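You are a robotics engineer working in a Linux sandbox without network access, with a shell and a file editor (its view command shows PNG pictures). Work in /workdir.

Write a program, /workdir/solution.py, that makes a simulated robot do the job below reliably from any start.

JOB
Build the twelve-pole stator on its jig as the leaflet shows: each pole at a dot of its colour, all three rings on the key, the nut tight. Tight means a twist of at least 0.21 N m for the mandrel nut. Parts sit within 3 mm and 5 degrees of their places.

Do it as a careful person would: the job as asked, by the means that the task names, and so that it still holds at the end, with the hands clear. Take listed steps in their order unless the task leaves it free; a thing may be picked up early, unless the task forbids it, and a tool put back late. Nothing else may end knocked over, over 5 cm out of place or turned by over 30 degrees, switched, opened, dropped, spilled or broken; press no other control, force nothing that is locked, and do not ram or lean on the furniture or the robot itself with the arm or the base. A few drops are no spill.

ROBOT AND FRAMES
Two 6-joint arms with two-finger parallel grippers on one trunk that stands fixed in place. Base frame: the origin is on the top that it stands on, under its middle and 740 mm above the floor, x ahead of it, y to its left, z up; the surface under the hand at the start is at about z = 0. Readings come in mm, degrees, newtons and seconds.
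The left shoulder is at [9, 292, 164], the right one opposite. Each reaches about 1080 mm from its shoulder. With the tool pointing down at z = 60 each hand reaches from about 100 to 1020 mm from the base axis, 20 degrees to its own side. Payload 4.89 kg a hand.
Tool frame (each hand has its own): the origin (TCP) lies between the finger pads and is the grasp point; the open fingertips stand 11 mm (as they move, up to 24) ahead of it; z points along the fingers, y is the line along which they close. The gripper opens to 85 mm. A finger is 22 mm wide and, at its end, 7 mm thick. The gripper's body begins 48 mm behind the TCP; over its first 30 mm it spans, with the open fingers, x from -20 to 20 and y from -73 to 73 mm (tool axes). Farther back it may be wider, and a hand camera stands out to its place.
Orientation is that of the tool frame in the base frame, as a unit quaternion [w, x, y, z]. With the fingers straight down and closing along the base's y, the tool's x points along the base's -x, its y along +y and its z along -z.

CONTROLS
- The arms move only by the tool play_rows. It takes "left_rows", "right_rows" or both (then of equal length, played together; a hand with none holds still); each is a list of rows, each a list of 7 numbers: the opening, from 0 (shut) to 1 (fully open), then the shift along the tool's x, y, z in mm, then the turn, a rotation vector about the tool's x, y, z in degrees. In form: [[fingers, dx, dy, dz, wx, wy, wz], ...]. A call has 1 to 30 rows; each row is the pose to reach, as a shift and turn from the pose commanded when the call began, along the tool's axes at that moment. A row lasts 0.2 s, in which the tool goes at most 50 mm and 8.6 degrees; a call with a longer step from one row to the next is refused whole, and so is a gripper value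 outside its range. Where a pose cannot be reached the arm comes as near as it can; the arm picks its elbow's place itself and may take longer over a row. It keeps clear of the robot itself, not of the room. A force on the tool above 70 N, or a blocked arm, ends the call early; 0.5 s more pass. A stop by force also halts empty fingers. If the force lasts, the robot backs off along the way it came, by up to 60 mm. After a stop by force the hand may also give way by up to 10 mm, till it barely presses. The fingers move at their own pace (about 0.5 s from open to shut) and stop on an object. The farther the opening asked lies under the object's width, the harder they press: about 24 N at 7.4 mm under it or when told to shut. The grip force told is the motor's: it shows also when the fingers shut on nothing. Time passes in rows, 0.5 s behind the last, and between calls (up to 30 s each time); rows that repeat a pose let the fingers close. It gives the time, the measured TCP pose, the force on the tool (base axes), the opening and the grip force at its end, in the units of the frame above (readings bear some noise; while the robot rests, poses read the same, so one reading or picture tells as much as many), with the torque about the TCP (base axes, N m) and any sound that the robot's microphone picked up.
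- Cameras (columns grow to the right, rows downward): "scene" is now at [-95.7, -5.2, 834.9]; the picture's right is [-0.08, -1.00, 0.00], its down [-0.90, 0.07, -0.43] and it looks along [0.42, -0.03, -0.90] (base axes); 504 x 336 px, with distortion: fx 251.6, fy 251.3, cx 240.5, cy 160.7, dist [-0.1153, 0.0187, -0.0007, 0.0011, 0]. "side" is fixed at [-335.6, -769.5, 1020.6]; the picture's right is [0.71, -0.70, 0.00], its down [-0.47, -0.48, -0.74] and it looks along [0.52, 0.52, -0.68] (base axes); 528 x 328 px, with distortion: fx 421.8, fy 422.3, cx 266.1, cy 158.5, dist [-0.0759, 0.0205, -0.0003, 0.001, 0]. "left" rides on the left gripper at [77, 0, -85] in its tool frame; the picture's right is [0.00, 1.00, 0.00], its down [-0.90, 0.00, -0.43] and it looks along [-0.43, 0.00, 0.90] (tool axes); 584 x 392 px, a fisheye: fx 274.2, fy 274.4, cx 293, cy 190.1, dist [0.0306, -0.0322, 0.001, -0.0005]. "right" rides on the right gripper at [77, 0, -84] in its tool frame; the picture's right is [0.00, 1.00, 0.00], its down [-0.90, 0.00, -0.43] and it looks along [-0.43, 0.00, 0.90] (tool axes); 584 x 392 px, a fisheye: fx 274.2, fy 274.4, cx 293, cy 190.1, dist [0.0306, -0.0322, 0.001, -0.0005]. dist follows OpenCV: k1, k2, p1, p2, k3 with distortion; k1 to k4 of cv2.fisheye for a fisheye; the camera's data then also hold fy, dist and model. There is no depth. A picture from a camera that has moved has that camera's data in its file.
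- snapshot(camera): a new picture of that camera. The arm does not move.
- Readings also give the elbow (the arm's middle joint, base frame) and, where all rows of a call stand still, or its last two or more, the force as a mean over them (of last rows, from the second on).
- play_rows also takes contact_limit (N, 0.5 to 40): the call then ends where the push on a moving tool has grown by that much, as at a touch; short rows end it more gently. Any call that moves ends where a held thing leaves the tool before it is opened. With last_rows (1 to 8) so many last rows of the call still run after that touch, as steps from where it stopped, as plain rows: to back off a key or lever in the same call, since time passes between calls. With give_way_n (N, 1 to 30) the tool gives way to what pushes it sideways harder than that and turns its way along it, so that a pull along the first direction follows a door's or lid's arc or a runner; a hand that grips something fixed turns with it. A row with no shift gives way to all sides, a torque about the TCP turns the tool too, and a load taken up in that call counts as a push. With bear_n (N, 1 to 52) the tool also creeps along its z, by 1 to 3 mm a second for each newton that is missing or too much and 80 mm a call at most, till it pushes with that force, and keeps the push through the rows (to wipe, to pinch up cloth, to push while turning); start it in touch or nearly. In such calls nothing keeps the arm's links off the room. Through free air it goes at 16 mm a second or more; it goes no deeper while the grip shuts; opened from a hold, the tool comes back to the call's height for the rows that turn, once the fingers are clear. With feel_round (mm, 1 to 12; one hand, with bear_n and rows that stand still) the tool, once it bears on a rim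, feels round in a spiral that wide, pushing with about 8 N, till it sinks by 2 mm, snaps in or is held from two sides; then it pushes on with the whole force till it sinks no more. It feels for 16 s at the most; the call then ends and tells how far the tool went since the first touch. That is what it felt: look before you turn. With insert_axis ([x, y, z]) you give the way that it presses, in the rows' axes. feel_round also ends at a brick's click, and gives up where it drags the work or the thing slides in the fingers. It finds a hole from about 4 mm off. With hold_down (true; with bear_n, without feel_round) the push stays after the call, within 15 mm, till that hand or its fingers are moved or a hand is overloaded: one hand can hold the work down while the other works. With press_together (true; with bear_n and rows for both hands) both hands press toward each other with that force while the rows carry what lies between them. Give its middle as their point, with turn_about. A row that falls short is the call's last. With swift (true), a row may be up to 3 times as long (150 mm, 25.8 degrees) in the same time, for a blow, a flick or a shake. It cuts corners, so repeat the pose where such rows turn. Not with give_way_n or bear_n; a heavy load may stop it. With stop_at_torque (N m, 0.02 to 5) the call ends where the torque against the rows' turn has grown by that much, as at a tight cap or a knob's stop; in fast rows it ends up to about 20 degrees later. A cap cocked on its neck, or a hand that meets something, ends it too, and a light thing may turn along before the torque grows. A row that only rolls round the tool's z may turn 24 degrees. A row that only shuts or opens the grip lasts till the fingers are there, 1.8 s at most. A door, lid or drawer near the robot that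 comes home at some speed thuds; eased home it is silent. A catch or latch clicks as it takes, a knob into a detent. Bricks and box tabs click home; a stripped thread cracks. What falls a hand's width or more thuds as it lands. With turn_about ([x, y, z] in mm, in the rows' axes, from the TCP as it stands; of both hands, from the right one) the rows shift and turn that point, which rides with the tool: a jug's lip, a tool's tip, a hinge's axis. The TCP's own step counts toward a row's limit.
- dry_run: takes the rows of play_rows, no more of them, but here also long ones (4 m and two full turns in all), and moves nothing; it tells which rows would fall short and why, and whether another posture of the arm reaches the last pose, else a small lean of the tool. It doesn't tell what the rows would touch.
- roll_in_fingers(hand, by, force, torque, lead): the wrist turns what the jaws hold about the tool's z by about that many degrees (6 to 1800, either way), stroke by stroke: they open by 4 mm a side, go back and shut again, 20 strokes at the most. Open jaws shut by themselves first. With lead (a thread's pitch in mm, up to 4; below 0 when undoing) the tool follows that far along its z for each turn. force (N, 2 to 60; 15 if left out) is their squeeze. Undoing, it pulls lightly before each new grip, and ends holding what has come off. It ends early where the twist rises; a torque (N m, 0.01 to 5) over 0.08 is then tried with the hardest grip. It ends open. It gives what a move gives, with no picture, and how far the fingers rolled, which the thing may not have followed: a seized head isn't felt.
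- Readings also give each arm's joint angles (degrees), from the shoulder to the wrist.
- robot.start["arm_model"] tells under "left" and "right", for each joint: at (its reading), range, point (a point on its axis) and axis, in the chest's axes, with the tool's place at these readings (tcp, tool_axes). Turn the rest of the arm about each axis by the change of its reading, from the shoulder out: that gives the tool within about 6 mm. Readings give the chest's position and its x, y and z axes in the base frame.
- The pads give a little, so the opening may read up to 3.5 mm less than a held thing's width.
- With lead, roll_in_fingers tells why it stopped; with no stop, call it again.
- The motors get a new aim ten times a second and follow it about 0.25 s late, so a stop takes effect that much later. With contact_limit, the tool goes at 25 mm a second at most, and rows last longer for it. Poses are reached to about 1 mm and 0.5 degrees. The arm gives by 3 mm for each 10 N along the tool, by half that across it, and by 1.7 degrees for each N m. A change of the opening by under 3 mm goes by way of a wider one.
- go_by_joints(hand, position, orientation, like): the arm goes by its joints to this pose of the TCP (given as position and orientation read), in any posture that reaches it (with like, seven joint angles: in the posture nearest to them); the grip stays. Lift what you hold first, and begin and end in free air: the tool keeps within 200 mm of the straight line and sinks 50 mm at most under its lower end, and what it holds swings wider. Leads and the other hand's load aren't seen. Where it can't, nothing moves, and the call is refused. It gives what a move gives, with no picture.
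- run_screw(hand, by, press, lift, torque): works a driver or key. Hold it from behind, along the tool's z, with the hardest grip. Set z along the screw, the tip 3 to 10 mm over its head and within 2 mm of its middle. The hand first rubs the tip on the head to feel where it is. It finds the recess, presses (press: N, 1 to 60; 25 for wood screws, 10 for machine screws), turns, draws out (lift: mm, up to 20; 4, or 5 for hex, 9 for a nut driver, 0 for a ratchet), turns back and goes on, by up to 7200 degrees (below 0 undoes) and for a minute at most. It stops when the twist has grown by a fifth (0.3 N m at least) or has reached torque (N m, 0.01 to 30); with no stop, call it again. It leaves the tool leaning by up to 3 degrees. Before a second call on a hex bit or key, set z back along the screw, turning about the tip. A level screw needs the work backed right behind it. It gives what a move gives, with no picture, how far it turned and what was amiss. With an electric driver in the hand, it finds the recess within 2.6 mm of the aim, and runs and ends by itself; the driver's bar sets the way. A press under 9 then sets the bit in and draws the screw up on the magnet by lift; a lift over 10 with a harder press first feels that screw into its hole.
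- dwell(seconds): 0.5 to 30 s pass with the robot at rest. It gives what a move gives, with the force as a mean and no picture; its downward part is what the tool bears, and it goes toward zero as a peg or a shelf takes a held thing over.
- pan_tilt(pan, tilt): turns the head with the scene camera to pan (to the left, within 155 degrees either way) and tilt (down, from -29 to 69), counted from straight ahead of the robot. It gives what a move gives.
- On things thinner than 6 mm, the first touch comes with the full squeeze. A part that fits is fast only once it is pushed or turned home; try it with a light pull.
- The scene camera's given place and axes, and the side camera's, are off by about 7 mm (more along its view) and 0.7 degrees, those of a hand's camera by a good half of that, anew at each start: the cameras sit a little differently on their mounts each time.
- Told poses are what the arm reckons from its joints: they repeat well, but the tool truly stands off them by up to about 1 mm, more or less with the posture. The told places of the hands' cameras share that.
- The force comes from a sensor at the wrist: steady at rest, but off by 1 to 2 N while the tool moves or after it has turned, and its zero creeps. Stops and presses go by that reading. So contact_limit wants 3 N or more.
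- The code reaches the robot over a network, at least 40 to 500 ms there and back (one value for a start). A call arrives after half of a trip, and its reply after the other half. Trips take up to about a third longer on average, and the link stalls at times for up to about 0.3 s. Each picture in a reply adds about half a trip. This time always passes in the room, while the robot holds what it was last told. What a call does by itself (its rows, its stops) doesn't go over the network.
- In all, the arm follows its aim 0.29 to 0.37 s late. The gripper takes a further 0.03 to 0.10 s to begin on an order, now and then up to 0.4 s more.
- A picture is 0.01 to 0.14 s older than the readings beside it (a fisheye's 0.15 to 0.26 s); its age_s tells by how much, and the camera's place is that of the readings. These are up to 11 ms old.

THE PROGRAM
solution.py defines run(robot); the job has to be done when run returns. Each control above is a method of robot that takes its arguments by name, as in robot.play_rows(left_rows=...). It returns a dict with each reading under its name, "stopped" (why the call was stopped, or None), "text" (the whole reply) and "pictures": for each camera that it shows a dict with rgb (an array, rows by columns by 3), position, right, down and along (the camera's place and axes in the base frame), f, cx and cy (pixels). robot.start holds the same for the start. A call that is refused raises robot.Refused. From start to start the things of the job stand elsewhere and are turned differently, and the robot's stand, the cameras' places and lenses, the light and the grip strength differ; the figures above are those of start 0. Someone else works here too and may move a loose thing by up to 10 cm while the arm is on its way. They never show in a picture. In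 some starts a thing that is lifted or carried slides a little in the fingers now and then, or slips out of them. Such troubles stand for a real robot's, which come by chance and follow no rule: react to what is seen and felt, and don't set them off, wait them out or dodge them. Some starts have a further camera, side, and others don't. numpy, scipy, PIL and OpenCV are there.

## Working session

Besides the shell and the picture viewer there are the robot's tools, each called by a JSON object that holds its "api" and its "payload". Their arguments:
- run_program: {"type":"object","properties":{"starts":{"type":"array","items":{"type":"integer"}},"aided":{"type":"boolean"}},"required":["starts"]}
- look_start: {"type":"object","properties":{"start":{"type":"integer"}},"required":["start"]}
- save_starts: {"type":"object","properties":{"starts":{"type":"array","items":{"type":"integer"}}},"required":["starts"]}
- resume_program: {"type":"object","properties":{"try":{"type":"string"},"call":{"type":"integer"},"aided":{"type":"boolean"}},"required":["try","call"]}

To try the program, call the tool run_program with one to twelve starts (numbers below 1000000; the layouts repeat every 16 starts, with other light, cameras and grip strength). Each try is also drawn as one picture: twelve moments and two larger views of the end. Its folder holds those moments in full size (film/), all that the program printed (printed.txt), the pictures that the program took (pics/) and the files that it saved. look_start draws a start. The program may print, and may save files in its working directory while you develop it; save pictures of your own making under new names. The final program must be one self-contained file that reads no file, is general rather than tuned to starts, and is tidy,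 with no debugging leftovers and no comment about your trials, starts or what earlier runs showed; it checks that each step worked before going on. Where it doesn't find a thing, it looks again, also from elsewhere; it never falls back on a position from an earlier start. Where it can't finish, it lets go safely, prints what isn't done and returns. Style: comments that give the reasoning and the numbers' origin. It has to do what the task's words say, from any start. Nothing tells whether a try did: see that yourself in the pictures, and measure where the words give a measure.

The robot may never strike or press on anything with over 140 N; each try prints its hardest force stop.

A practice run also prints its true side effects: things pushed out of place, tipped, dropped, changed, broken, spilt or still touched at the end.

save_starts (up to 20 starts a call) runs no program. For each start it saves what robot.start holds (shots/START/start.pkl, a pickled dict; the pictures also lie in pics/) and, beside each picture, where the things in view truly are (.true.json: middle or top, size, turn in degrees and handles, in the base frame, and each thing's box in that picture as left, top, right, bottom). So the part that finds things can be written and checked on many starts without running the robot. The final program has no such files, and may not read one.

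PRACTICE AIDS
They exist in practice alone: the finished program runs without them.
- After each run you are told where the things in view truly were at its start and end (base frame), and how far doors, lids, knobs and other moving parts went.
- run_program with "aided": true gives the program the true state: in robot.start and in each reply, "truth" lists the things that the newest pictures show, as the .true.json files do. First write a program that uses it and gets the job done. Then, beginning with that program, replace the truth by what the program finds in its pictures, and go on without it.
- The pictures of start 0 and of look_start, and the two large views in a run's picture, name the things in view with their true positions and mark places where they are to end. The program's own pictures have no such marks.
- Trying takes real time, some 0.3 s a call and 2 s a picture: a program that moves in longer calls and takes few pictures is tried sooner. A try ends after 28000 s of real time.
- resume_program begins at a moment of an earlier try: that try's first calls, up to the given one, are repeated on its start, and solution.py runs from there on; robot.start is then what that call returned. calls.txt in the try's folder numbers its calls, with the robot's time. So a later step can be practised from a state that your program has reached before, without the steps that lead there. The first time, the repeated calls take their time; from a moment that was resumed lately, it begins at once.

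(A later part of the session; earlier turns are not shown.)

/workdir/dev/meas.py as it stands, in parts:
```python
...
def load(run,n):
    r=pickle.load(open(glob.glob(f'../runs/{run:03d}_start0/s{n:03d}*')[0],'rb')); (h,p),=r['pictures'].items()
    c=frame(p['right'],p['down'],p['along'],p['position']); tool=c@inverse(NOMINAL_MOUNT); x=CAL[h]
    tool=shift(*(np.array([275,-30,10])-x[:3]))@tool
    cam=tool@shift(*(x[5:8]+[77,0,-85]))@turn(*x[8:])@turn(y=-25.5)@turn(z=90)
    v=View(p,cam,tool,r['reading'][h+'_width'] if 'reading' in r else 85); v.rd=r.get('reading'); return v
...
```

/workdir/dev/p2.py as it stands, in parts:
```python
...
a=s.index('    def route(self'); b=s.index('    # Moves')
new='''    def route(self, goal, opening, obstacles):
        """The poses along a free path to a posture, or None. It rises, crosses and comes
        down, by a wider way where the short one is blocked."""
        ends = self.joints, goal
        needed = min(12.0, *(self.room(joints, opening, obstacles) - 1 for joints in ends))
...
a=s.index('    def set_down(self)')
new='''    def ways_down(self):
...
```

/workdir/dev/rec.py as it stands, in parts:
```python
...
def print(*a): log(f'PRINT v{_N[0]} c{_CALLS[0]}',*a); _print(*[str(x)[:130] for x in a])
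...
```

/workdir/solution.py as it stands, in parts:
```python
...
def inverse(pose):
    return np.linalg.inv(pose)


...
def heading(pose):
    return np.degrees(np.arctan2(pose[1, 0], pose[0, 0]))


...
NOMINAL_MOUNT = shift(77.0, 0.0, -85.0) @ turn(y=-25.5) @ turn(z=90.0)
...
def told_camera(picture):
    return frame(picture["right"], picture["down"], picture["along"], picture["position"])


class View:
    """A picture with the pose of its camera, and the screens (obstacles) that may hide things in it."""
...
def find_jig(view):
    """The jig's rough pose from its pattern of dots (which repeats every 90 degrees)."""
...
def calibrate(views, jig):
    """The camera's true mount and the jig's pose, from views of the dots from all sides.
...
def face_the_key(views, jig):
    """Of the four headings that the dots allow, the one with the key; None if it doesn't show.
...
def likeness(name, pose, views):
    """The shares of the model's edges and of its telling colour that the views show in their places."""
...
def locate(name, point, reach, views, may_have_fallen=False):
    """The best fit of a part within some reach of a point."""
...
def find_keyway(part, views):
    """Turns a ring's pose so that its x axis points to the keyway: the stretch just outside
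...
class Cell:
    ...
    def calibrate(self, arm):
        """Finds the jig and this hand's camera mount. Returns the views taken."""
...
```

{"api": "run_program", "payload": {"starts": [136,137,138,139,140,141,142,143,144,145,146,147]}}

```text
start 136: the program ran to its end; ended at 1679 s after 1096 calls; force stops 0; side effects: none; picture: runs/037_start136/film.png
truly, at the start (base frame, mm): slotted hub middle [122.0, 53.0, 10.0], turned 8.0 degrees; red pole middle [307.0, -215.0, 25.0], turned -180.0 degrees; yellow pole middle [330.0, 340.0, 25.0], turned 177.0 degrees; blue pole middle [233.0, 289.0, 25.0], turned -71.0 degrees; red pole middle [239.0, -153.0, 25.0], turned -180.0 degrees; yellow pole middle [398.0, 6.0, 21.0], turned 78.0 degrees; blue pole middle [67.0, -259.0, 21.0], turned -81.0 degrees; red pole middle [170.0, 140.0, 21.0], turned 30.0 degrees; yellow pole middle [342.0, 281.0, 25.0], turned -117.0 degrees; blue pole middle [272.0, -291.0, 25.0], turned -156.0 degrees; red pole middle [83.0, 168.0, 21.0], turned 162.0 degrees; yellow pole middle [119.0, -216.0, 21.0], turned 55.0 degrees; blue pole middle [282.0, -174.0, 25.0], turned 179.0 degrees; locking flange middle [506.0, 249.0, 9.0], turned 87.0 degrees; star ring middle [420.0, -133.0, 5.0], turned -76.0 degrees; terminal ring middle [452.0, -235.0, 9.0], turned 58.0 degrees
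truly, at the end (base frame, mm): slotted hub middle [275.0, 20.0, 28.0], turned 89.0 degrees; red pole middle [265.0, 58.0, 31.0], turned 105.0 degrees; yellow pole middle [247.0, -7.0, 31.0], turned -136.0 degrees; blue pole middle [264.0, -18.0, 31.0], turned -105.0 degrees; red pole middle [285.0, -18.0, 31.0], turned -75.0 degrees; yellow pole middle [248.0, 48.0, 31.0], turned 135.0 degrees; blue pole middle [312.0, 10.0, 31.0], turned -15.0 degrees; red pole middle [313.0, 30.0, 31.0], turned 15.0 degrees; yellow pole middle [302.0, -8.0, 31.0], turned -45.0 degrees; blue pole middle [285.0, 58.0, 31.0], turned 75.0 degrees; red pole middle [237.0, 10.0, 31.0], turned -165.0 degrees; yellow pole middle [303.0, 47.0, 31.0], turned 45.0 degrees; blue pole middle [237.0, 30.0, 31.0], turned 165.0 degrees; locking flange middle [275.0, 20.0, 47.0], turned 90.0 degrees; star ring middle [275.0, 20.0, 59.0], turned 90.0 degrees; terminal ring middle [275.0, 20.0, 73.0], turned 90.0 degrees
red: it has slid in the fingers
yellow: it is not where it was
The stator is built and its nut is tight.

start 137: the program ran to its end; ended at 2267 s after 1354 calls; force stops 0; side effects: none; picture: runs/037_start137/film.png
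truly, at the start (base frame, mm): slotted hub middle [393.0, 3.0, 10.0], turned 144.0 degrees; red pole middle [289.0, -253.0, 25.0], turned -65.0 degrees; yellow pole middle [371.0, 338.0, 21.0], turned 65.0 degrees; blue pole middle [310.0, 178.0, 25.0], turned 67.0 degrees; red pole middle [180.0, -167.0, 22.0], turned -56.0 degrees; yellow pole middle [417.0, 127.0, 25.0], turned -165.0 degrees; blue pole middle [68.0, -285.0, 21.0], turned 131.0 degrees; red pole middle [351.0, 110.0, 25.0], turned -165.0 degrees; yellow pole middle [401.0, 187.0, 25.0], turned -165.0 degrees; blue pole middle [271.0, -324.0, 25.0], turned -130.0 degrees; red pole middle [124.0, 318.0, 21.0], turned -96.0 degrees; yellow pole middle [122.0, -255.0, 21.0], turned 11.0 degrees; blue pole middle [307.0, -203.0, 25.0], turned 180.0 degrees; locking flange middle [160.0, 220.0, 9.0], turned 7.0 degrees; star ring middle [450.0, -108.0, 5.0], turned -147.0 degrees; terminal ring middle [477.0, -249.0, 9.0], turned 108.0 degrees
truly, at the end (base frame, mm): slotted hub middle [275.0, -30.0, 28.0], turned 90.0 degrees; red pole middle [312.0, -20.0, 31.0], turned 15.0 degrees; yellow pole middle [247.0, -3.0, 31.0], turned 137.0 degrees; blue pole middle [285.0, 7.0, 31.0], turned 74.0 degrees; red pole middle [285.0, -68.0, 31.0], turned -76.0 degrees; yellow pole middle [247.0, -58.0, 31.0], turned -134.0 degrees; blue pole middle [312.0, -40.0, 31.0], turned -16.0 degrees; red pole middle [237.0, -40.0, 31.0], turned -164.0 degrees; yellow pole middle [303.0, -58.0, 31.0], turned -44.0 degrees; blue pole middle [265.0, -67.0, 31.0], turned -106.0 degrees; red pole middle [265.0, 7.0, 31.0], turned 107.0 degrees; yellow pole middle [302.0, -2.0, 31.0], turned 46.0 degrees; blue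 pole middle [237.0, -20.0, 31.0], turned 165.0 degrees; locking flange middle [275.0, -30.0, 47.0], turned 90.0 degrees; star ring middle [275.0, -30.0, 59.0], turned 90.0 degrees; terminal ring middle [275.0, -30.0, 73.0], turned 90.0 degrees
yellow: stopped in row 13 (left hand): the held thing left the tool
yellow: it is not where it was
flange: it is not where it was
flange: it is not where it was
flange: it is not where it was
flange: it is not where it was
The stator is built and its nut is tight.

start 138: the program ran to its end; ended at 1842 s after 1187 calls; force stops 0; side effects: none; picture: runs/037_start138/film.png
truly, at the start (base frame, mm): slotted hub middle [133.0, 37.0, 10.0], turned -128.0 degrees; red pole middle [257.0, -232.0, 25.0], turned 154.0 degrees; yellow pole middle [364.0, 340.0, 25.0], turned -163.0 degrees; blue pole middle [318.0, 261.0, 25.0], turned -163.0 degrees; red pole middle [199.0, -145.0, 25.0], turned 167.0 degrees; yellow pole middle [337.0, 86.0, 21.0], turned 53.0 degrees; blue pole middle [356.0, -417.0, 21.0], turned 85.0 degrees; red pole middle [357.0, 157.0, 21.0], turned 2.0 degrees; yellow pole middle [383.0, 281.0, 25.0], turned -163.0 degrees; blue pole middle [417.0, -370.0, 21.0], turned -170.0 degrees; red pole middle [173.0, 219.0, 21.0], turned 131.0 degrees; yellow pole middle [185.0, -206.0, 25.0], turned 167.0 degrees; blue pole middle [249.0, -175.0, 25.0], turned 139.0 degrees; locking flange middle [420.0, 29.0, 9.0], turned 7.0 degrees; star ring middle [459.0, -133.0, 5.0], turned -55.0 degrees; terminal ring middle [559.0, -205.0, 9.0], turned 24.0 degrees
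truly, at the end (base frame, mm): slotted hub middle [275.0, 20.0, 28.0], turned 90.0 degrees; red pole middle [237.0, 10.0, 31.0], turned -166.0 degrees; yellow pole middle [247.0, -8.0, 31.0], turned -136.0 degrees; blue pole middle [265.0, -18.0, 31.0], turned -105.0 degrees; red pole middle [285.0, -18.0, 31.0], turned -75.0 degrees; yellow pole middle [303.0, 48.0, 31.0], turned 45.0 degrees; blue pole middle [312.0, 10.0, 31.0], turned -16.0 degrees; red pole middle [313.0, 30.0, 31.0], turned 15.0 degrees; yellow pole middle [247.0, 48.0, 31.0], turned 135.0 degrees; blue pole middle [285.0, 58.0, 31.0], turned 75.0 degrees; red pole middle [265.0, 58.0, 31.0], turned 106.0 degrees; yellow pole middle [303.0, -7.0, 31.0], turned -44.0 degrees; blue pole middle [238.0, 30.0, 31.0], turned 167.0 degrees; locking flange middle [275.0, 20.0, 47.0], turned 90.0 degrees; star ring middle [275.0, 20.0, 59.0], turned 90.0 degrees; terminal ring middle [275.0, 20.0, 73.0], turned 90.0 degrees
flange: it doesn't go down over the key
The stator is built and its nut is tight.

start 139: the program ran to its end; ended at 1907 s after 1202 calls; force stops 0; side effects: none; picture: runs/037_start139/film.png
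truly, at the start (base frame, mm): slotted hub middle [424.0, 235.0, 10.0], turned 105.0 degrees; red pole middle [196.0, -220.0, 25.0], turned 173.0 degrees; yellow pole middle [299.0, 286.0, 25.0], turned -180.0 degrees; blue pole middle [57.0, 85.0, 21.0], turned 62.0 degrees; red pole middle [175.0, -157.0, 25.0], turned -86.0 degrees; yellow pole middle [299.0, 147.0, 25.0], turned 5.0 degrees; blue pole middle [262.0, -360.0, 21.0], turned -53.0 degrees; red pole middle [130.0, -65.0, 21.0], turned -62.0 degrees; yellow pole middle [316.0, 214.0, 25.0], turned 24.0 degrees; blue pole middle [428.0, -357.0, 21.0], turned 1.0 degrees; red pole middle [210.0, 300.0, 25.0], turned -83.0 degrees; yellow pole middle [148.0, -214.0, 25.0], turned 50.0 degrees; blue pole middle [338.0, -256.0, 21.0], turned -159.0 degrees; locking flange middle [404.0, 83.0, 9.0], turned 93.0 degrees; star ring middle [456.0, -74.0, 5.0], turned 174.0 degrees; terminal ring middle [447.0, -282.0, 9.0], turned -178.0 degrees
truly, at the end (base frame, mm): red pole middle [265.0, 8.0, 31.0], turned 106.0 degrees; yellow pole middle [248.0, -58.0, 31.0], turned -134.0 degrees; blue pole middle [286.0, 8.0, 31.0], turned 74.0 degrees; red pole middle [237.0, -40.0, 31.0], turned -166.0 degrees; yellow pole middle [303.0, -2.0, 31.0], turned 44.0 degrees; blue pole middle [265.0, -67.0, 31.0], turned -106.0 degrees; red pole middle [285.0, -68.0, 31.0], turned -76.0 degrees; yellow pole middle [303.0, -58.0, 31.0], turned -45.0 degrees; blue pole middle [313.0, -40.0, 31.0], turned -15.0 degrees; red pole middle [313.0, -20.0, 31.0], turned 14.0 degrees; yellow pole middle [247.0, -2.0, 31.0], turned 135.0 degrees; blue pole middle [237.0, -20.0, 31.0], turned 166.0 degrees; locking flange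 middle [275.0, -30.0, 47.0], turned 90.0 degrees; star ring middle [275.0, -30.0, 59.0], turned 90.0 degrees; terminal ring middle [275.0, -30.0, 73.0], turned 90.0 degrees; mandrel nut middle [275.0, -30.0, 84.0], turned -80.0 degrees
blue: stopped in row 2 (left hand): the held thing left the tool
blue: stopped in row 1 (left hand): the held thing left the tool
blue: stopped in row 13 (right hand): the held thing left the tool
The stator is built and its nut is tight.

start 140: the program ran to its end; ended at 2109 s after 1200 calls; force stops 0; side effects: none; picture: runs/037_start140/film.png
truly, at the start (base frame, mm): slotted hub middle [399.0, 46.0, 10.0], turned 90.0 degrees; red pole middle [301.0, -283.0, 25.0], turned 86.0 degrees; yellow pole middle [291.0, 271.0, 25.0], turned -148.0 degrees; blue pole middle [135.0, 204.0, 21.0], turned 6.0 degrees; red pole middle [152.0, -69.0, 21.0], turned -85.0 degrees; yellow pole middle [322.0, 50.0, 21.0], turned 19.0 degrees; blue pole middle [239.0, -327.0, 25.0], turned 180.0 degrees; red pole middle [120.0, 45.0, 21.0], turned -168.0 degrees; yellow pole middle [258.0, 177.0, 25.0], turned 154.0 degrees; blue pole middle [307.0, -327.0, 25.0], turned 180.0 degrees; red pole middle [157.0, 252.0, 21.0], turned 165.0 degrees; yellow pole middle [221.0, -231.0, 25.0], turned 47.0 degrees; blue pole middle [372.0, -179.0, 21.0], turned 111.0 degrees; locking flange middle [428.0, 185.0, 9.0], turned 177.0 degrees; star ring middle [389.0, -78.0, 5.0], turned -130.0 degrees; terminal ring middle [453.0, -225.0, 9.0], turned -130.0 degrees
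truly, at the end (base frame, mm): slotted hub middle [275.0, -30.0, 28.0], turned 90.0 degrees; red pole middle [265.0, 8.0, 31.0], turned 105.0 degrees; yellow pole middle [248.0, -57.0, 31.0], turned -134.0 degrees; blue pole middle [313.0, -40.0, 31.0], turned -14.0 degrees; red pole middle [285.0, -68.0, 31.0], turned -75.0 degrees; yellow pole middle [302.0, -2.0, 31.0], turned 45.0 degrees; blue pole middle [237.0, -20.0, 31.0], turned 165.0 degrees; red pole middle [237.0, -40.0, 31.0], turned -165.0 degrees; yellow pole middle [247.0, -3.0, 31.0], turned 135.0 degrees; blue pole middle [265.0, -68.0, 31.0], turned -105.0 degrees; red pole middle [313.0, -20.0, 31.0], turned 15.0 degrees; yellow pole middle [302.0, -57.0, 31.0], turned -44.0 degrees; blue pole middle [285.0, 8.0, 31.0], turned 76.0 degrees; locking flange middle [275.0, -30.0, 47.0], turned 90.0 degrees; star ring middle [275.0, -30.0, 59.0], turned 90.0 degrees; terminal ring middle [275.0, -30.0, 73.0], turned 90.0 degrees
red: it has slid in the fingers
red: it has slid in the fingers
blue: it is not where it was
The stator is built and its nut is tight.

start 141: the program ran to its end; ended at 2018 s after 1158 calls; force stops 0; side effects: none; picture: runs/037_start141/film.png
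truly, at the start (base frame, mm): slotted hub middle [372.0, 79.0, 10.0], turned -75.0 degrees; red pole middle [280.0, -224.0, 25.0], turned -155.0 degrees; yellow pole middle [349.0, 328.0, 21.0], turned 78.0 degrees; blue pole middle [210.0, 254.0, 25.0], turned -108.0 degrees; red pole middle [104.0, -160.0, 21.0], turned 139.0 degrees; yellow pole middle [286.0, 179.0, 25.0], turned -4.0 degrees; blue pole middle [2.0, -230.0, 21.0], turned 110.0 degrees; red pole middle [190.0, 140.0, 25.0], turned 92.0 degrees; yellow pole middle [258.0, 247.0, 25.0], turned 178.0 degrees; blue pole middle [255.0, -317.0, 25.0], turned 108.0 degrees; red pole middle [105.0, 192.0, 21.0], turned 147.0 degrees; yellow pole middle [180.0, -211.0, 25.0], turned 143.0 degrees; blue pole middle [283.0, -130.0, 21.0], turned -17.0 degrees; locking flange middle [97.0, -2.0, 9.0], turned -178.0 degrees; star ring middle [380.0, -111.0, 5.0], turned -104.0 degrees; terminal ring middle [364.0, -216.0, 9.0], turned 88.0 degrees
truly, at the end (base frame, mm): slotted hub middle [225.0, -30.0, 28.0], turned 90.0 degrees; red pole middle [235.0, -67.0, 31.0], turned -75.0 degrees; yellow pole middle [197.0, -3.0, 31.0], turned 136.0 degrees; blue pole middle [215.0, -68.0, 31.0], turned -107.0 degrees; red pole middle [215.0, 8.0, 31.0], turned 106.0 degrees; yellow pole middle [253.0, -58.0, 31.0], turned -45.0 degrees; blue pole middle [235.0, 8.0, 31.0], turned 75.0 degrees; red pole middle [263.0, -19.0, 31.0], turned 16.0 degrees; yellow pole middle [198.0, -58.0, 31.0], turned -135.0 degrees; blue pole middle [187.0, -20.0, 31.0], turned 164.0 degrees; red pole middle [188.0, -40.0, 31.0], turned -164.0 degrees; yellow pole middle [253.0, -2.0, 31.0], turned 44.0 degrees; blue pole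 middle [263.0, -40.0, 31.0], turned -15.0 degrees; locking flange middle [225.0, -30.0, 47.0], turned 90.0 degrees; star ring middle [225.0, -30.0, 59.0], turned 89.0 degrees; terminal ring middle [225.0, -30.0, 73.0], turned 89.0 degrees
The stator is built and its nut is tight.

start 142: the program ran to its end; ended at 1835 s after 1078 calls; force stops 0; side effects: none; picture: runs/037_start142/film.png
truly, at the start (base frame, mm): slotted hub middle [417.0, -82.0, 10.0], turned -78.0 degrees; red pole middle [264.0, -272.0, 25.0], turned -13.0 degrees; yellow pole middle [345.0, 323.0, 21.0], turned -66.0 degrees; blue pole middle [59.0, 117.0, 21.0], turned -30.0 degrees; red pole middle [159.0, -214.0, 25.0], turned 80.0 degrees; yellow pole middle [405.0, 49.0, 21.0], turned -95.0 degrees; blue pole middle [298.0, -415.0, 21.0], turned 174.0 degrees; red pole middle [128.0, 149.0, 21.0], turned -108.0 degrees; yellow pole middle [307.0, 205.0, 25.0], turned 180.0 degrees; blue pole middle [256.0, -318.0, 25.0], turned -172.0 degrees; red pole middle [256.0, 273.0, 25.0], turned -17.0 degrees; yellow pole middle [171.0, -282.0, 25.0], turned -15.0 degrees; blue pole middle [346.0, -89.0, 21.0], turned 147.0 degrees; locking flange middle [170.0, -62.0, 9.0], turned 112.0 degrees; star ring middle [476.0, -186.0, 5.0], turned -157.0 degrees; terminal ring middle [432.0, -297.0, 9.0], turned 88.0 degrees
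truly, at the end (base frame, mm): slotted hub middle [275.0, -30.0, 28.0], turned 90.0 degrees; red pole middle [313.0, -20.0, 31.0], turned 15.0 degrees; yellow pole middle [303.0, -58.0, 31.0], turned -45.0 degrees; blue pole middle [313.0, -40.0, 31.0], turned -15.0 degrees; red pole middle [265.0, 7.0, 31.0], turned 105.0 degrees; yellow pole middle [247.0, -57.0, 31.0], turned -137.0 degrees; blue pole middle [265.0, -68.0, 31.0], turned -105.0 degrees; red pole middle [285.0, -68.0, 31.0], turned -75.0 degrees; yellow pole middle [303.0, -3.0, 31.0], turned 46.0 degrees; blue pole middle [286.0, 8.0, 31.0], turned 75.0 degrees; red pole middle [238.0, -40.0, 31.0], turned -164.0 degrees; yellow pole middle [248.0, -3.0, 31.0], turned 135.0 degrees; blue pole middle [238.0, -20.0, 31.0], turned 165.0 degrees; locking flange middle [275.0, -30.0, 47.0], turned 90.0 degrees; star ring middle [275.0, -30.0, 59.0], turned 90.0 degrees; terminal ring middle [275.0, -30.0, 73.0], turned 90.0 degrees
The stator is built and its nut is tight.

start 143: the program ran to its end; ended at 1740 s after 1133 calls; force stops 0; side effects: none; picture: runs/037_start143/film.png
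truly, at the start (base frame, mm): slotted hub middle [392.0, 147.0, 10.0], turned -95.0 degrees; red pole middle [291.0, -220.0, 25.0], turned -172.0 degrees; yellow pole middle [433.0, 292.0, 21.0], turned 142.0 degrees; blue pole middle [160.0, 173.0, 21.0], turned 91.0 degrees; red pole middle [106.0, 17.0, 21.0], turned 134.0 degrees; yellow pole middle [307.0, 193.0, 25.0], turned 180.0 degrees; blue pole middle [216.0, -279.0, 25.0], turned 162.0 degrees; red pole middle [253.0, 180.0, 25.0], turned 126.0 degrees; yellow pole middle [307.0, 255.0, 25.0], turned 180.0 degrees; blue pole middle [285.0, -274.0, 25.0], turned -161.0 degrees; red pole middle [379.0, 316.0, 21.0], turned -1.0 degrees; yellow pole middle [40.0, -157.0, 21.0], turned 72.0 degrees; blue pole middle [287.0, -144.0, 25.0], turned -138.0 degrees; locking flange middle [448.0, 22.0, 9.0], turned 136.0 degrees; star ring middle [410.0, -136.0, 5.0], turned 58.0 degrees; terminal ring middle [414.0, -244.0, 9.0], turned -64.0 degrees
truly, at the end (base frame, mm): slotted hub middle [275.0, 20.0, 28.0], turned 89.0 degrees; red pole middle [285.0, -18.0, 31.0], turned -74.0 degrees; yellow pole middle [247.0, -7.0, 31.0], turned -135.0 degrees; blue pole middle [285.0, 57.0, 31.0], turned 76.0 degrees; red pole middle [265.0, 58.0, 31.0], turned 105.0 degrees; yellow pole middle [303.0, 47.0, 31.0], turned 46.0 degrees; blue pole middle [313.0, 10.0, 31.0], turned -15.0 degrees; red pole middle [238.0, 10.0, 31.0], turned -163.0 degrees; yellow pole middle [248.0, 48.0, 31.0], turned 135.0 degrees; blue pole middle [238.0, 31.0, 31.0], turned 163.0 degrees; red pole middle [313.0, 30.0, 31.0], turned 15.0 degrees; yellow pole middle [303.0, -8.0, 31.0], turned -45.0 degrees; blue pole middle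 [265.0, -17.0, 31.0], turned -105.0 degrees; locking flange middle [275.0, 20.0, 47.0], turned 89.0 degrees; star ring middle [275.0, 20.0, 59.0], turned 90.0 degrees; terminal ring middle [275.0, 20.0, 73.0], turned 90.0 degrees
The stator is built and its nut is tight.

start 144: the program ran to its end; ended at 2118 s after 1259 calls; force stops 0; side effects: none; picture: runs/037_start144/film.png
truly, at the start (base frame, mm): slotted hub middle [316.0, 361.0, 10.0], turned -127.0 degrees; red pole middle [299.0, -254.0, 25.0], turned 178.0 degrees; yellow pole middle [292.0, 255.0, 25.0], turned -150.0 degrees; blue pole middle [266.0, 155.0, 25.0], turned -82.0 degrees; red pole middle [131.0, -134.0, 21.0], turned -60.0 degrees; yellow pole middle [283.0, 92.0, 21.0], turned 84.0 degrees; blue pole middle [256.0, -309.0, 25.0], turned -157.0 degrees; red pole middle [126.0, -55.0, 21.0], turned -47.0 degrees; yellow pole middle [307.0, 205.0, 25.0], turned -180.0 degrees; blue pole middle [299.0, -429.0, 21.0], turned 113.0 degrees; red pole middle [94.0, 266.0, 21.0], turned -90.0 degrees; yellow pole middle [175.0, -268.0, 21.0], turned -118.0 degrees; blue pole middle [312.0, -200.0, 25.0], turned 8.0 degrees; locking flange middle [419.0, -71.0, 9.0], turned -124.0 degrees; star ring middle [428.0, -178.0, 5.0], turned -104.0 degrees; terminal ring middle [492.0, -301.0, 9.0], turned 168.0 degrees
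truly, at the end (base frame, mm): slotted hub middle [275.0, -30.0, 28.0], turned 90.0 degrees; red pole middle [237.0, -40.0, 31.0], turned -165.0 degrees; yellow pole middle [247.0, -57.0, 31.0], turned -135.0 degrees; blue pole middle [265.0, -68.0, 31.0], turned -105.0 degrees; red pole middle [265.0, 8.0, 31.0], turned 105.0 degrees; yellow pole middle [302.0, -2.0, 31.0], turned 45.0 degrees; blue pole middle [237.0, -20.0, 31.0], turned 165.0 degrees; red pole middle [285.0, -68.0, 31.0], turned -75.0 degrees; yellow pole middle [302.0, -58.0, 31.0], turned -45.0 degrees; blue pole middle [284.0, 8.0, 31.0], turned 77.0 degrees; red pole middle [313.0, -20.0, 31.0], turned 15.0 degrees; yellow pole middle [247.0, -3.0, 31.0], turned 135.0 degrees; blue pole middle [312.0, -40.0, 31.0], turned -16.0 degrees; locking flange middle [275.0, -30.0, 47.0], turned 89.0 degrees; star ring middle [275.0, -30.0, 59.0], turned 90.0 degrees; terminal ring middle [275.0, -30.0, 73.0], turned 90.0 degrees
red: stopped in row 1 (right hand): the held thing left the tool
red: stopped in row 2 (left hand): the held thing left the tool
yellow: it has slid in the fingers
The stator is built and its nut is tight.

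start 145: the program ran to its end; ended at 1887 s after 1069 calls; force stops 0; side effects: none; picture: runs/037_start145/film.png
truly, at the start (base frame, mm): slotted hub middle [378.0, 34.0, 10.0], turned 32.0 degrees; red pole middle [333.0, -302.0, 25.0], turned -178.0 degrees; yellow pole middle [350.0, 270.0, 25.0], turned 174.0 degrees; blue pole middle [276.0, 215.0, 25.0], turned 174.0 degrees; red pole middle [213.0, -95.0, 22.0], turned 64.0 degrees; yellow pole middle [174.0, -13.0, 21.0], turned 109.0 degrees; blue pole middle [175.0, -253.0, 21.0], turned 129.0 degrees; red pole middle [131.0, 154.0, 21.0], turned -151.0 degrees; yellow pole middle [367.0, 211.0, 25.0], turned 114.0 degrees; blue pole middle [353.0, -341.0, 25.0], turned -87.0 degrees; red pole middle [53.0, 104.0, 21.0], turned -125.0 degrees; yellow pole middle [286.0, -295.0, 25.0], turned 88.0 degrees; blue pole middle [346.0, -218.0, 25.0], turned -123.0 degrees; locking flange middle [459.0, 190.0, 9.0], turned -11.0 degrees; star ring middle [374.0, -77.0, 5.0], turned 84.0 degrees; terminal ring middle [458.0, -195.0, 9.0], turned -126.0 degrees
truly, at the end (base frame, mm): slotted hub middle [275.0, -30.0, 28.0], turned 90.0 degrees; red pole middle [237.0, -40.0, 31.0], turned -166.0 degrees; yellow pole middle [303.0, -3.0, 31.0], turned 45.0 degrees; blue pole middle [237.0, -20.0, 31.0], turned 165.0 degrees; red pole middle [265.0, 8.0, 31.0], turned 105.0 degrees; yellow pole middle [247.0, -58.0, 31.0], turned -135.0 degrees; blue pole middle [285.0, 8.0, 31.0], turned 76.0 degrees; red pole middle [313.0, -20.0, 31.0], turned 15.0 degrees; yellow pole middle [247.0, -3.0, 31.0], turned 135.0 degrees; blue pole middle [312.0, -40.0, 31.0], turned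 -16.0 degrees; red pole middle [285.0, -68.0, 31.0], turned -76.0 degrees; yellow pole middle [302.0, -58.0, 31.0], turned -45.0 degrees; blue pole middle [265.0, -68.0, 31.0], turned -105.0 degrees; locking flange middle [275.0, -30.0, 47.0], turned 90.0 degrees; star ring middle [275.0, -30.0, 59.0], turned 90.0 degrees; terminal ring middle [275.0, -30.0, 73.0], turned 91.0 degrees
The stator is built and its nut is tight.

start 146: the program ran to its end; ended at 1705 s after 1076 calls; force stops 0; side effects: none; picture: runs/037_start146/film.png
truly, at the start (base frame, mm): slotted hub middle [351.0, 36.0, 10.0], turned 39.0 degrees; red pole middle [257.0, -265.0, 25.0], turned 180.0 degrees; yellow pole middle [163.0, 337.0, 21.0], turned 24.0 degrees; blue pole middle [190.0, 236.0, 25.0], turned -125.0 degrees; red pole middle [154.0, -109.0, 21.0], turned 82.0 degrees; yellow pole middle [249.0, 128.0, 25.0], turned -126.0 degrees; blue pole middle [78.0, -177.0, 21.0], turned -149.0 degrees; red pole middle [197.0, 136.0, 25.0], turned -179.0 degrees; yellow pole middle [249.0, 224.0, 25.0], turned 14.0 degrees; blue pole middle [257.0, -327.0, 25.0], turned 180.0 degrees; red pole middle [-19.0, 230.0, 21.0], turned -94.0 degrees; yellow pole middle [54.0, -250.0, 21.0], turned -56.0 degrees; blue pole middle [302.0, -78.0, 21.0], turned -2.0 degrees; locking flange middle [365.0, 244.0, 9.0], turned 5.0 degrees; star ring middle [391.0, -102.0, 5.0], turned -157.0 degrees; terminal ring middle [380.0, -242.0, 9.0], turned 103.0 degrees
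truly, at the end (base frame, mm): slotted hub middle [225.0, -30.0, 28.0], turned 90.0 degrees; red pole middle [187.0, -40.0, 31.0], turned -165.0 degrees; yellow pole middle [253.0, -3.0, 31.0], turned 45.0 degrees; blue pole middle [215.0, -68.0, 31.0], turned -105.0 degrees; red pole middle [215.0, 8.0, 31.0], turned 104.0 degrees; yellow pole middle [198.0, -58.0, 31.0], turned -135.0 degrees; blue pole middle [188.0, -20.0, 31.0], turned 165.0 degrees; red pole middle [263.0, -20.0, 31.0], turned 15.0 degrees; yellow pole middle [253.0, -58.0, 31.0], turned -45.0 degrees; blue pole middle [235.0, 8.0, 31.0], turned 75.0 degrees; red pole middle [235.0, -68.0, 31.0], turned -75.0 degrees; yellow pole middle [198.0, -3.0, 31.0], turned 136.0 degrees; blue pole middle [263.0, -40.0, 31.0], turned -15.0 degrees; locking flange middle [225.0, -30.0, 47.0], turned 90.0 degrees; star ring middle [225.0, -30.0, 59.0], turned 90.0 degrees; terminal ring middle [225.0, -30.0, 73.0], turned 90.0 degrees
The stator is built and its nut is tight.

start 147: the program ran to its end; ended at 1876 s after 1070 calls; force stops 0; side effects: none; picture: runs/037_start147/film.png
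truly, at the start (base frame, mm): slotted hub middle [385.0, -37.0, 10.0], turned 43.0 degrees; red pole middle [307.0, -265.0, 25.0], turned 180.0 degrees; yellow pole middle [316.0, 296.0, 25.0], turned 105.0 degrees; blue pole middle [256.0, 211.0, 25.0], turned -157.0 degrees; red pole middle [157.0, -153.0, 21.0], turned 38.0 degrees; yellow pole middle [338.0, 153.0, 25.0], turned 175.0 degrees; blue pole middle [107.0, -249.0, 21.0], turned -154.0 degrees; red pole middle [132.0, 110.0, 21.0], turned 97.0 degrees; yellow pole middle [344.0, 215.0, 25.0], turned 175.0 degrees; blue pole middle [342.0, -439.0, 21.0], turned -156.0 degrees; red pole middle [155.0, 211.0, 21.0], turned -144.0 degrees; yellow pole middle [75.0, -181.0, 21.0], turned 148.0 degrees; blue pole middle [281.0, -181.0, 25.0], turned 2.0 degrees; locking flange middle [459.0, 257.0, 9.0], turned 71.0 degrees; star ring middle [434.0, -195.0, 5.0], turned 61.0 degrees; terminal ring middle [414.0, -300.0, 9.0], turned 106.0 degrees
truly, at the end (base frame, mm): slotted hub middle [275.0, -30.0, 28.0], turned 90.0 degrees; red pole middle [238.0, -40.0, 31.0], turned -166.0 degrees; yellow pole middle [303.0, -58.0, 31.0], turned -45.0 degrees; blue pole middle [238.0, -20.0, 31.0], turned 168.0 degrees; red pole middle [313.0, -20.0, 31.0], turned 15.0 degrees; yellow pole middle [248.0, -58.0, 31.0], turned -134.0 degrees; blue pole middle [265.0, -68.0, 31.0], turned -105.0 degrees; red pole middle [265.0, 8.0, 31.0], turned 104.0 degrees; yellow pole middle [248.0, -3.0, 31.0], turned 135.0 degrees; blue pole middle [285.0, 8.0, 31.0], turned 76.0 degrees; red pole middle [285.0, -68.0, 31.0], turned -76.0 degrees; yellow pole middle [303.0, -3.0, 31.0], turned 45.0 degrees; blue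 pole middle [313.0, -40.0, 31.0], turned -14.0 degrees; locking flange middle [275.0, -30.0, 47.0], turned 91.0 degrees; star ring middle [275.0, -30.0, 59.0], turned 90.0 degrees; terminal ring middle [275.0, -30.0, 73.0], turned 90.0 degrees
The stator is built and its nut is tight.
```

```bash
cd /workdir && cp -r dev/src dev/src_037; cat > dev/lp.py <<'E'
import glob,json,os,sys
import numpy as np
run,lo,hi=sys.argv[1],int(sys.argv[2]),int(sys.argv[3])
fs=sorted(glob.glob(f'/workdir/runs/{run}/pics/*.json'),key=lambda f:int(os.path.basename(f).split('_')[0]))
fs=[f for f in fs if not os.path.basename(f).startswith('000')]
for i,f in list(enumerate(fs))[lo:hi]:
    j=json.load(open(f)); p=np.array(j['position']); a=np.array(j['along']); q=p-a*(p[2]-20)/a[2]
    print(i,os.path.basename(f)[:-5],p.round(),q.round()[:2])
E
python3 dev/lp.py 037_start137 -56 -20
```

```text
114 965_left [189. -49. 208.] [276. -72.]
115 981_left [273. -30. 216.] [306. -39.]
116 985_left [273. -30. 217.] [306. -39.]
117 989_left [273. -30. 217.] [306. -39.]
118 997_left [ 132. -218.  150.] [  38. -313.]
119 1003_left [  66. -192.  150.] [  67. -324.]
120 1019_left [  11. -219.  180.] [  60. -278.]
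121 1038_left [ 91. -46. 168.] [165. -99.]
122 1044_left [173. -33. 168.] [ 121. -106.]
123 1050_left [197. -30. 183.] [139. -80.]
124 1065_left [ 292. -116.  208.] [315. -29.]
125 1081_left [274. -32. 216.] [282.   3.]
126 1085_left [274. -32. 217.] [282.   3.]
127 1089_left [273. -32. 216.] [282.   3.]
128 1097_left [275. -31. 217.] [243. -17.]
129 1117_right [194. 171. 156.] [144. 239.]
130 1124_right [112. 185. 157.] [179. 235.]
131 1128_right [168. 202. 329.] [130. 277.]
132 1131_right [145. 205. 329.] [204. 266.]
133 1134_right [194. 172. 156.] [144. 239.]
134 1140_right [113. 185. 156.] [179. 234.]
135 1144_right [169. 202. 329.] [130. 278.]
136 1147_right [146. 205. 329.] [204. 267.]
137 1150_right [194. 172. 156.] [145. 240.]
138 1156_right [112. 185. 156.] [179. 234.]
139 1160_right [168. 201. 329.] [130. 278.]
140 1163_right [145. 206. 329.] [204. 267.]
141 1166_right [194. 172. 155.] [144. 240.]
142 1172_right [112. 186. 155.] [179. 235.]
143 1185_left [274. -30. 216.] [301. -50.]
144 1197_right [168. 201. 328.] [131. 278.]
145 1200_right [146. 206. 329.] [205. 266.]
146 1203_right [194. 172. 156.] [145. 240.]
147 1209_right [113. 186. 156.] [180. 235.]
148 1215_right [189. 148. 160.] [164. 210.]
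149 1226_right [349. -10. 213.] [259. -35.]
```

```bash
cd /workdir && python3 - <<'E'
from PIL import Image
ns=[1117,1124,1134,1140,1166,1172,1203,1209]
W=Image.new('RGB',(400*4,400*2))
for i,n in enumerate(ns):
    im=Image.open(f'/workdir/runs/037_start137/pics/{n}_right.png')
    cy=142
    W.paste(im.crop((293-100,cy-100,293+100,cy+100)).resize((400,400),Image.LANCZOS),(400*(i%4),400*(i//4)))
W.save('/workdir/pics/s137_flange.png')
E
```

```text
(no output)
```

View /workdir/pics/s137_flange.png

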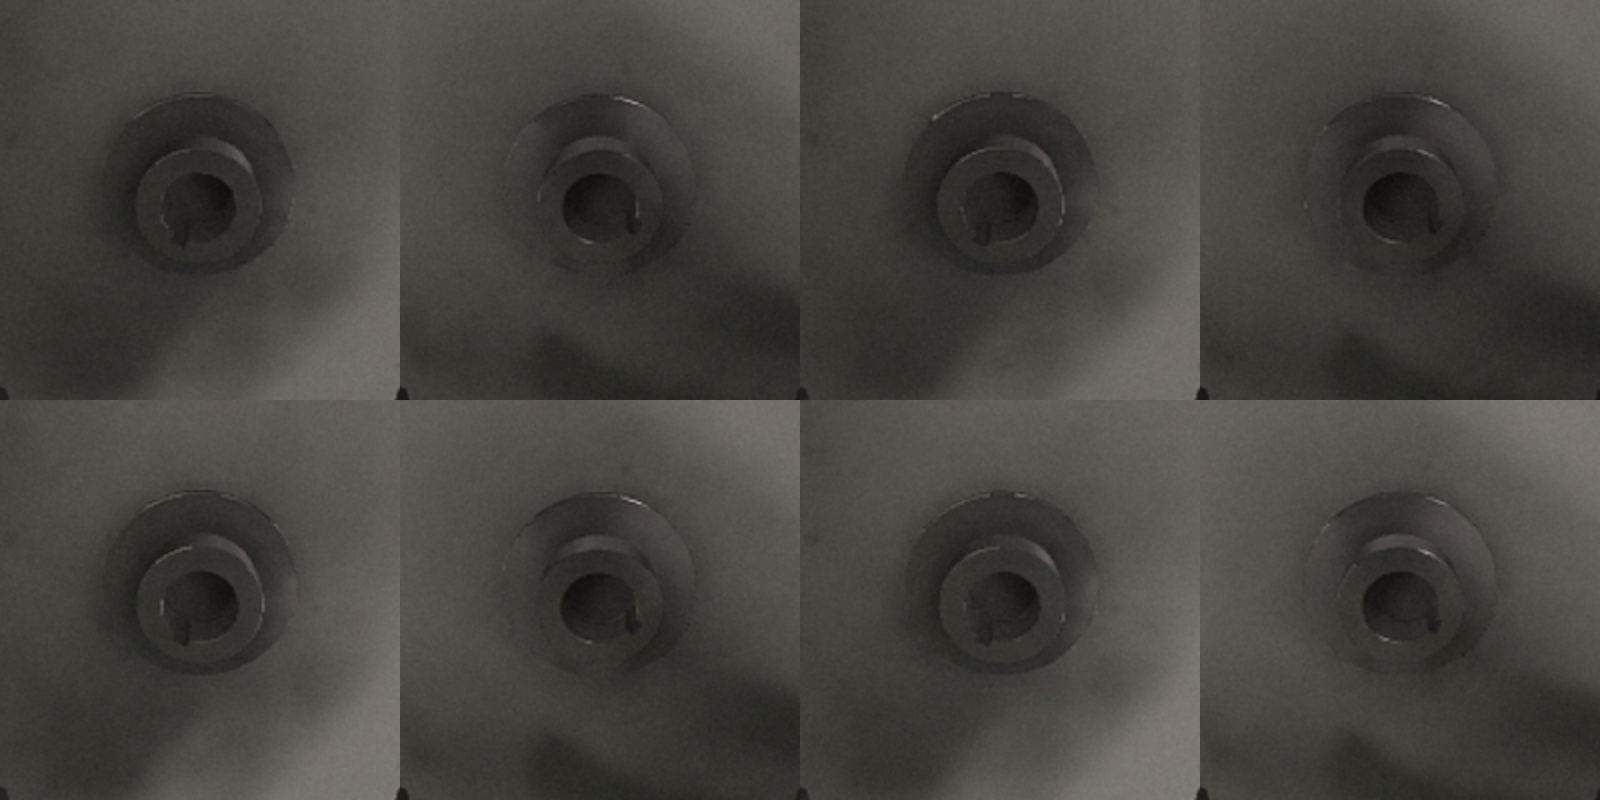

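```bash
cd /workdir/dev && cat > u13.py <<'E'
import sys,json,glob,os; sys.path.insert(0,'/workdir')
from solution import *
from PIL import Image
np.set_printoptions(precision=2,suppress=True,linewidth=170)
def load(f,mount=NOMINAL_MOUNT):
    j=json.load(open(f)); j['rgb']=np.array(Image.open(f[:-4]+'png').convert('RGB'))
    tool=told_camera(j)@inverse(NOMINAL_MOUNT)
    return View(j,tool@mount,'x',tool)
def cal(run,hand):
    fs=sorted(glob.glob(f'/workdir/runs/{run}/pics/*_{hand}.json'),key=lambda f:int(os.path.basename(f).split('_')[0]))[1:7]
    vs=[load(f) for f in fs]; m,j,e=calibrate(vs,find_jig(vs[0])); return m,face_the_key(vs,j),e
if __name__=='__main__':
    m,j,e=cal('037_start137','right'); print(e)
    for pair in ((1117,1124),(1134,1140),(1150,1156),(1166,1172),(1203,1209),(1128,1131)):
        vs=[load(f'/workdir/runs/037_start137/pics/{n}_right.json',m) for n in pair]
        p=locate('flange',np.array([160,220,9.]),12,vs); print(pair,p.middle,np.array([p.score,p.edges,p.merit]),p.convincing,[round(likeness('flange',p.pose,[v])[0],2) for v in vs],find_keyway(p,vs),round(heading(p.pose)))
E
OMP_NUM_THREADS=1 python3 u13.py; cd ..; python3 dev/lp.py 037_start138 -36 -16; awk '{printf "%s:%s(%.1f) ", $1, substr($4,1,4), $2-p; if($4=="snapshot") print ""} {p=$2}' runs/037_start138/calls.txt | awk 'NF>40'
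```

```text
0.07513993851637224
(1117, 1124) [159.64 219.43   8.37] [0.58 0.47 0.22] False [np.float64(0.51), np.float64(0.43)] True 97
(1134, 1140) [159.54 219.42   8.97] [0.56 0.47 0.21] False [np.float64(0.5), np.float64(0.44)] True 97
(1150, 1156) [159.64 219.57   8.59] [0.55 0.46 0.2 ] False [np.float64(0.47), np.float64(0.44)] True 98
(1166, 1172) [159.54 219.64   8.42] [0.65 0.48 0.25] True [np.float64(0.53), np.float64(0.43)] True 97
(1203, 1209) [159.7  219.4    9.24] [0.63 0.48 0.24] True [np.float64(0.49), np.float64(0.46)] True 97
(1128, 1131) [159.11 219.35   6.75] [2.48 0.91 1.81] True [np.float64(0.92), np.float64(0.89)] True 97
104 871_right [ 317. -460.  169.] [ 381. -395.]
105 877_right [ 315. -377.  169.] [ 380. -441.]
106 885_right [ 433. -424.  184.] [ 354. -417.]
107 899_right [294. -65. 209.] [317.  22.]
108 915_right [275.  20. 217.] [284.  53.]
109 919_right [275.  20. 217.] [284.  53.]
110 925_right [276.  20. 218.] [244.  34.]
111 935_left [360.  32. 157.] [445.  29.]
112 941_left [422.  88. 157.] [418.   4.]
113 950_left [490.  -1. 158.] [429.  25.]
114 961_left [313.  86. 212.] [267.   7.]
115 1010_left [ 88. 188. 157.] [161. 148.]
116 1016_left [166. 211. 157.] [127. 137.]
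117 1024_left [214. 143. 158.] [150. 158.]
118 1036_left [350.  20. 213.] [259.  20.]
119 1053_left [274.  20. 216.] [239.  20.]
120 1057_left [274.  20. 216.] [239.  20.]
121 1063_left [275.  20. 216.] [268. -15.]
122 1071_right [ 450. -191.  155.] [ 463. -109.]
123 1077_right [ 401. -123.  154.] [ 483. -137.]
904:play(3.0) 905:play(2.5) 906:play(2.3) 907:play(1.7) 908:play(1.3) 909:play(2.5) 910:play(2.4) 911:play(1.9) 912:play(1.3) 913:play(2.5) 914:play(1.4) 915:play(1.5) 916:play(2.5) 917:play(2.6) 918:play(1.9) 919:play(1.5) 920:play(2.5) 921:play(1.4) 922:play(1.3) 923:play(1.7) 924:play(2.5) 925:play(1.3) 926:play(1.4) 927:play(1.9) 928:play(2.5) 929:play(1.5) 930:play(1.3) 931:play(1.9) 932:play(2.5) 933:play(1.3) 934:play(1.4) 935:play(1.3) 936:play(1.3) 937:play(1.1) 938:dry_(0.5) 939:dry_(0.3) 940:play(2.7) 941:go_b(0.9) 942:play(2.5) 943:play(3.9) 944:play(1.5) 945:play(1.5) 946:dry_(3.6) 947:dry_(0.2) 948:play(4.7) 949:dry_(0.1) 950:play(1.9) 951:snap(0.1) 
```

```bash
cd /workdir && cmp solution.py dev/final_033.py && echo same && wc solution.py && ls dev/src && cat dev/fin.sh && grep -n "def close_view" -A45 dev/src/i_bench.py
```

```text
same
  2257  14209 115581 solution.py
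a_head.py
b_shapes.py
c_view.py
d_jig.py
e_parts.py
f_arm.py
g_cell.py
h_grips.py
i_bench.py
j_job.py
#!/bin/sh
# builds the final solution.py: the sources without their log lines
cd /workdir/dev; cat src/*.py | grep -v "^ *log(\|: log(" | sed 's/touched = arm.move/arm.move/' > ../solution.py; python3 -c "import ast;ast.parse(open('/workdir/solution.py').read())"; grep -n "[^.]log(\|[^a-z]trh\?(" ../solution.py
146:    def close_view(self, arm, part, views):
147-        """A close view from another side than those so far. The part is kept out of the hand's shadow."""
148-        arm.asked_opening, point = FULL_OPENING, part.middle
149-        screens = self.cell.obstacles(arm) + self.blocks(but=part)
150-
151-        def is_useful(pose):
152-            eye = carry(pose, NOMINAL_MOUNT[:3, 3])
153-            sight = np.column_stack([np.linspace(point, eye, 12), np.linspace(22, 0, 12)])[3:]
154-            return (clearance(sight, screens) > 0  # and at least 20 degrees from each earlier line of sight
155-                    and all(unit(eye - point) @ unit(view.camera[:3, 3] - point) < 0.94 for view in views))
156-
157-        poses = (looking_at(point, distance, arm.bearing(point) + yaw, lean, 10)
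158-                 for distances, leans in (((160, 210, 280), (-6, -20)), ((160, 210, 280), (10, 25)),
159-                                          ((350,), (10, -6, -20)))
160-                 for distance in distances for lean in leans for yaw in (45, -45, 0, 90, -90, 135, -135))
161-        return self.cell.view_from(arm, filter(is_useful, poses))
162-
163-    def inspect(self, arm, part):
164-        """Locates a part closely with one hand's camera. Returns the views."""
165-        views = []
166-        for _ in range(4):
167-            view = self.close_view(arm, part, views)
168-            if view is None:
169-                break
170-            views.append(view)
171-            if len(views) < 2:
172-                continue
173-            found = locate(part.name, part.middle, 12, views, part.shape is POLE or part.name in self.dropped)
174-            if not found.convincing or not all(found.shows_in(view) for view in views):
175-                self.lose(part)
176-                raise Setback("it is not where it was")
177-            found = found.refitted(views)
178-            if part.name in (*POLE_COLOURS, "nut") or tilt(found.pose) > 45 or find_keyway(found, views):
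179-                part.pose = found.pose
180-                return views
181-        raise Unreachable("it can't be seen well enough")
182-
183-    # Handling
184-
185-    def plans(self, part, arms, seats, clutter=None):
186-        """Arms and grips with which a part can be picked up, and then built in or else set down."""
187-        def failures(grip):
188-            """How often it has failed here to close along the same line; the very same grip counts double."""
189-            steps = [inverse(part.pose @ grip.pose) @ tool for tool in self.failed_grips]
190-            return sum(1 + (length(step[:3, 3]) < 5 and tilt(step) < 10)
191-                       for step in steps if abs(step[1, 1]) > 0.9 and length(step[:3, 3]) < 35)
```

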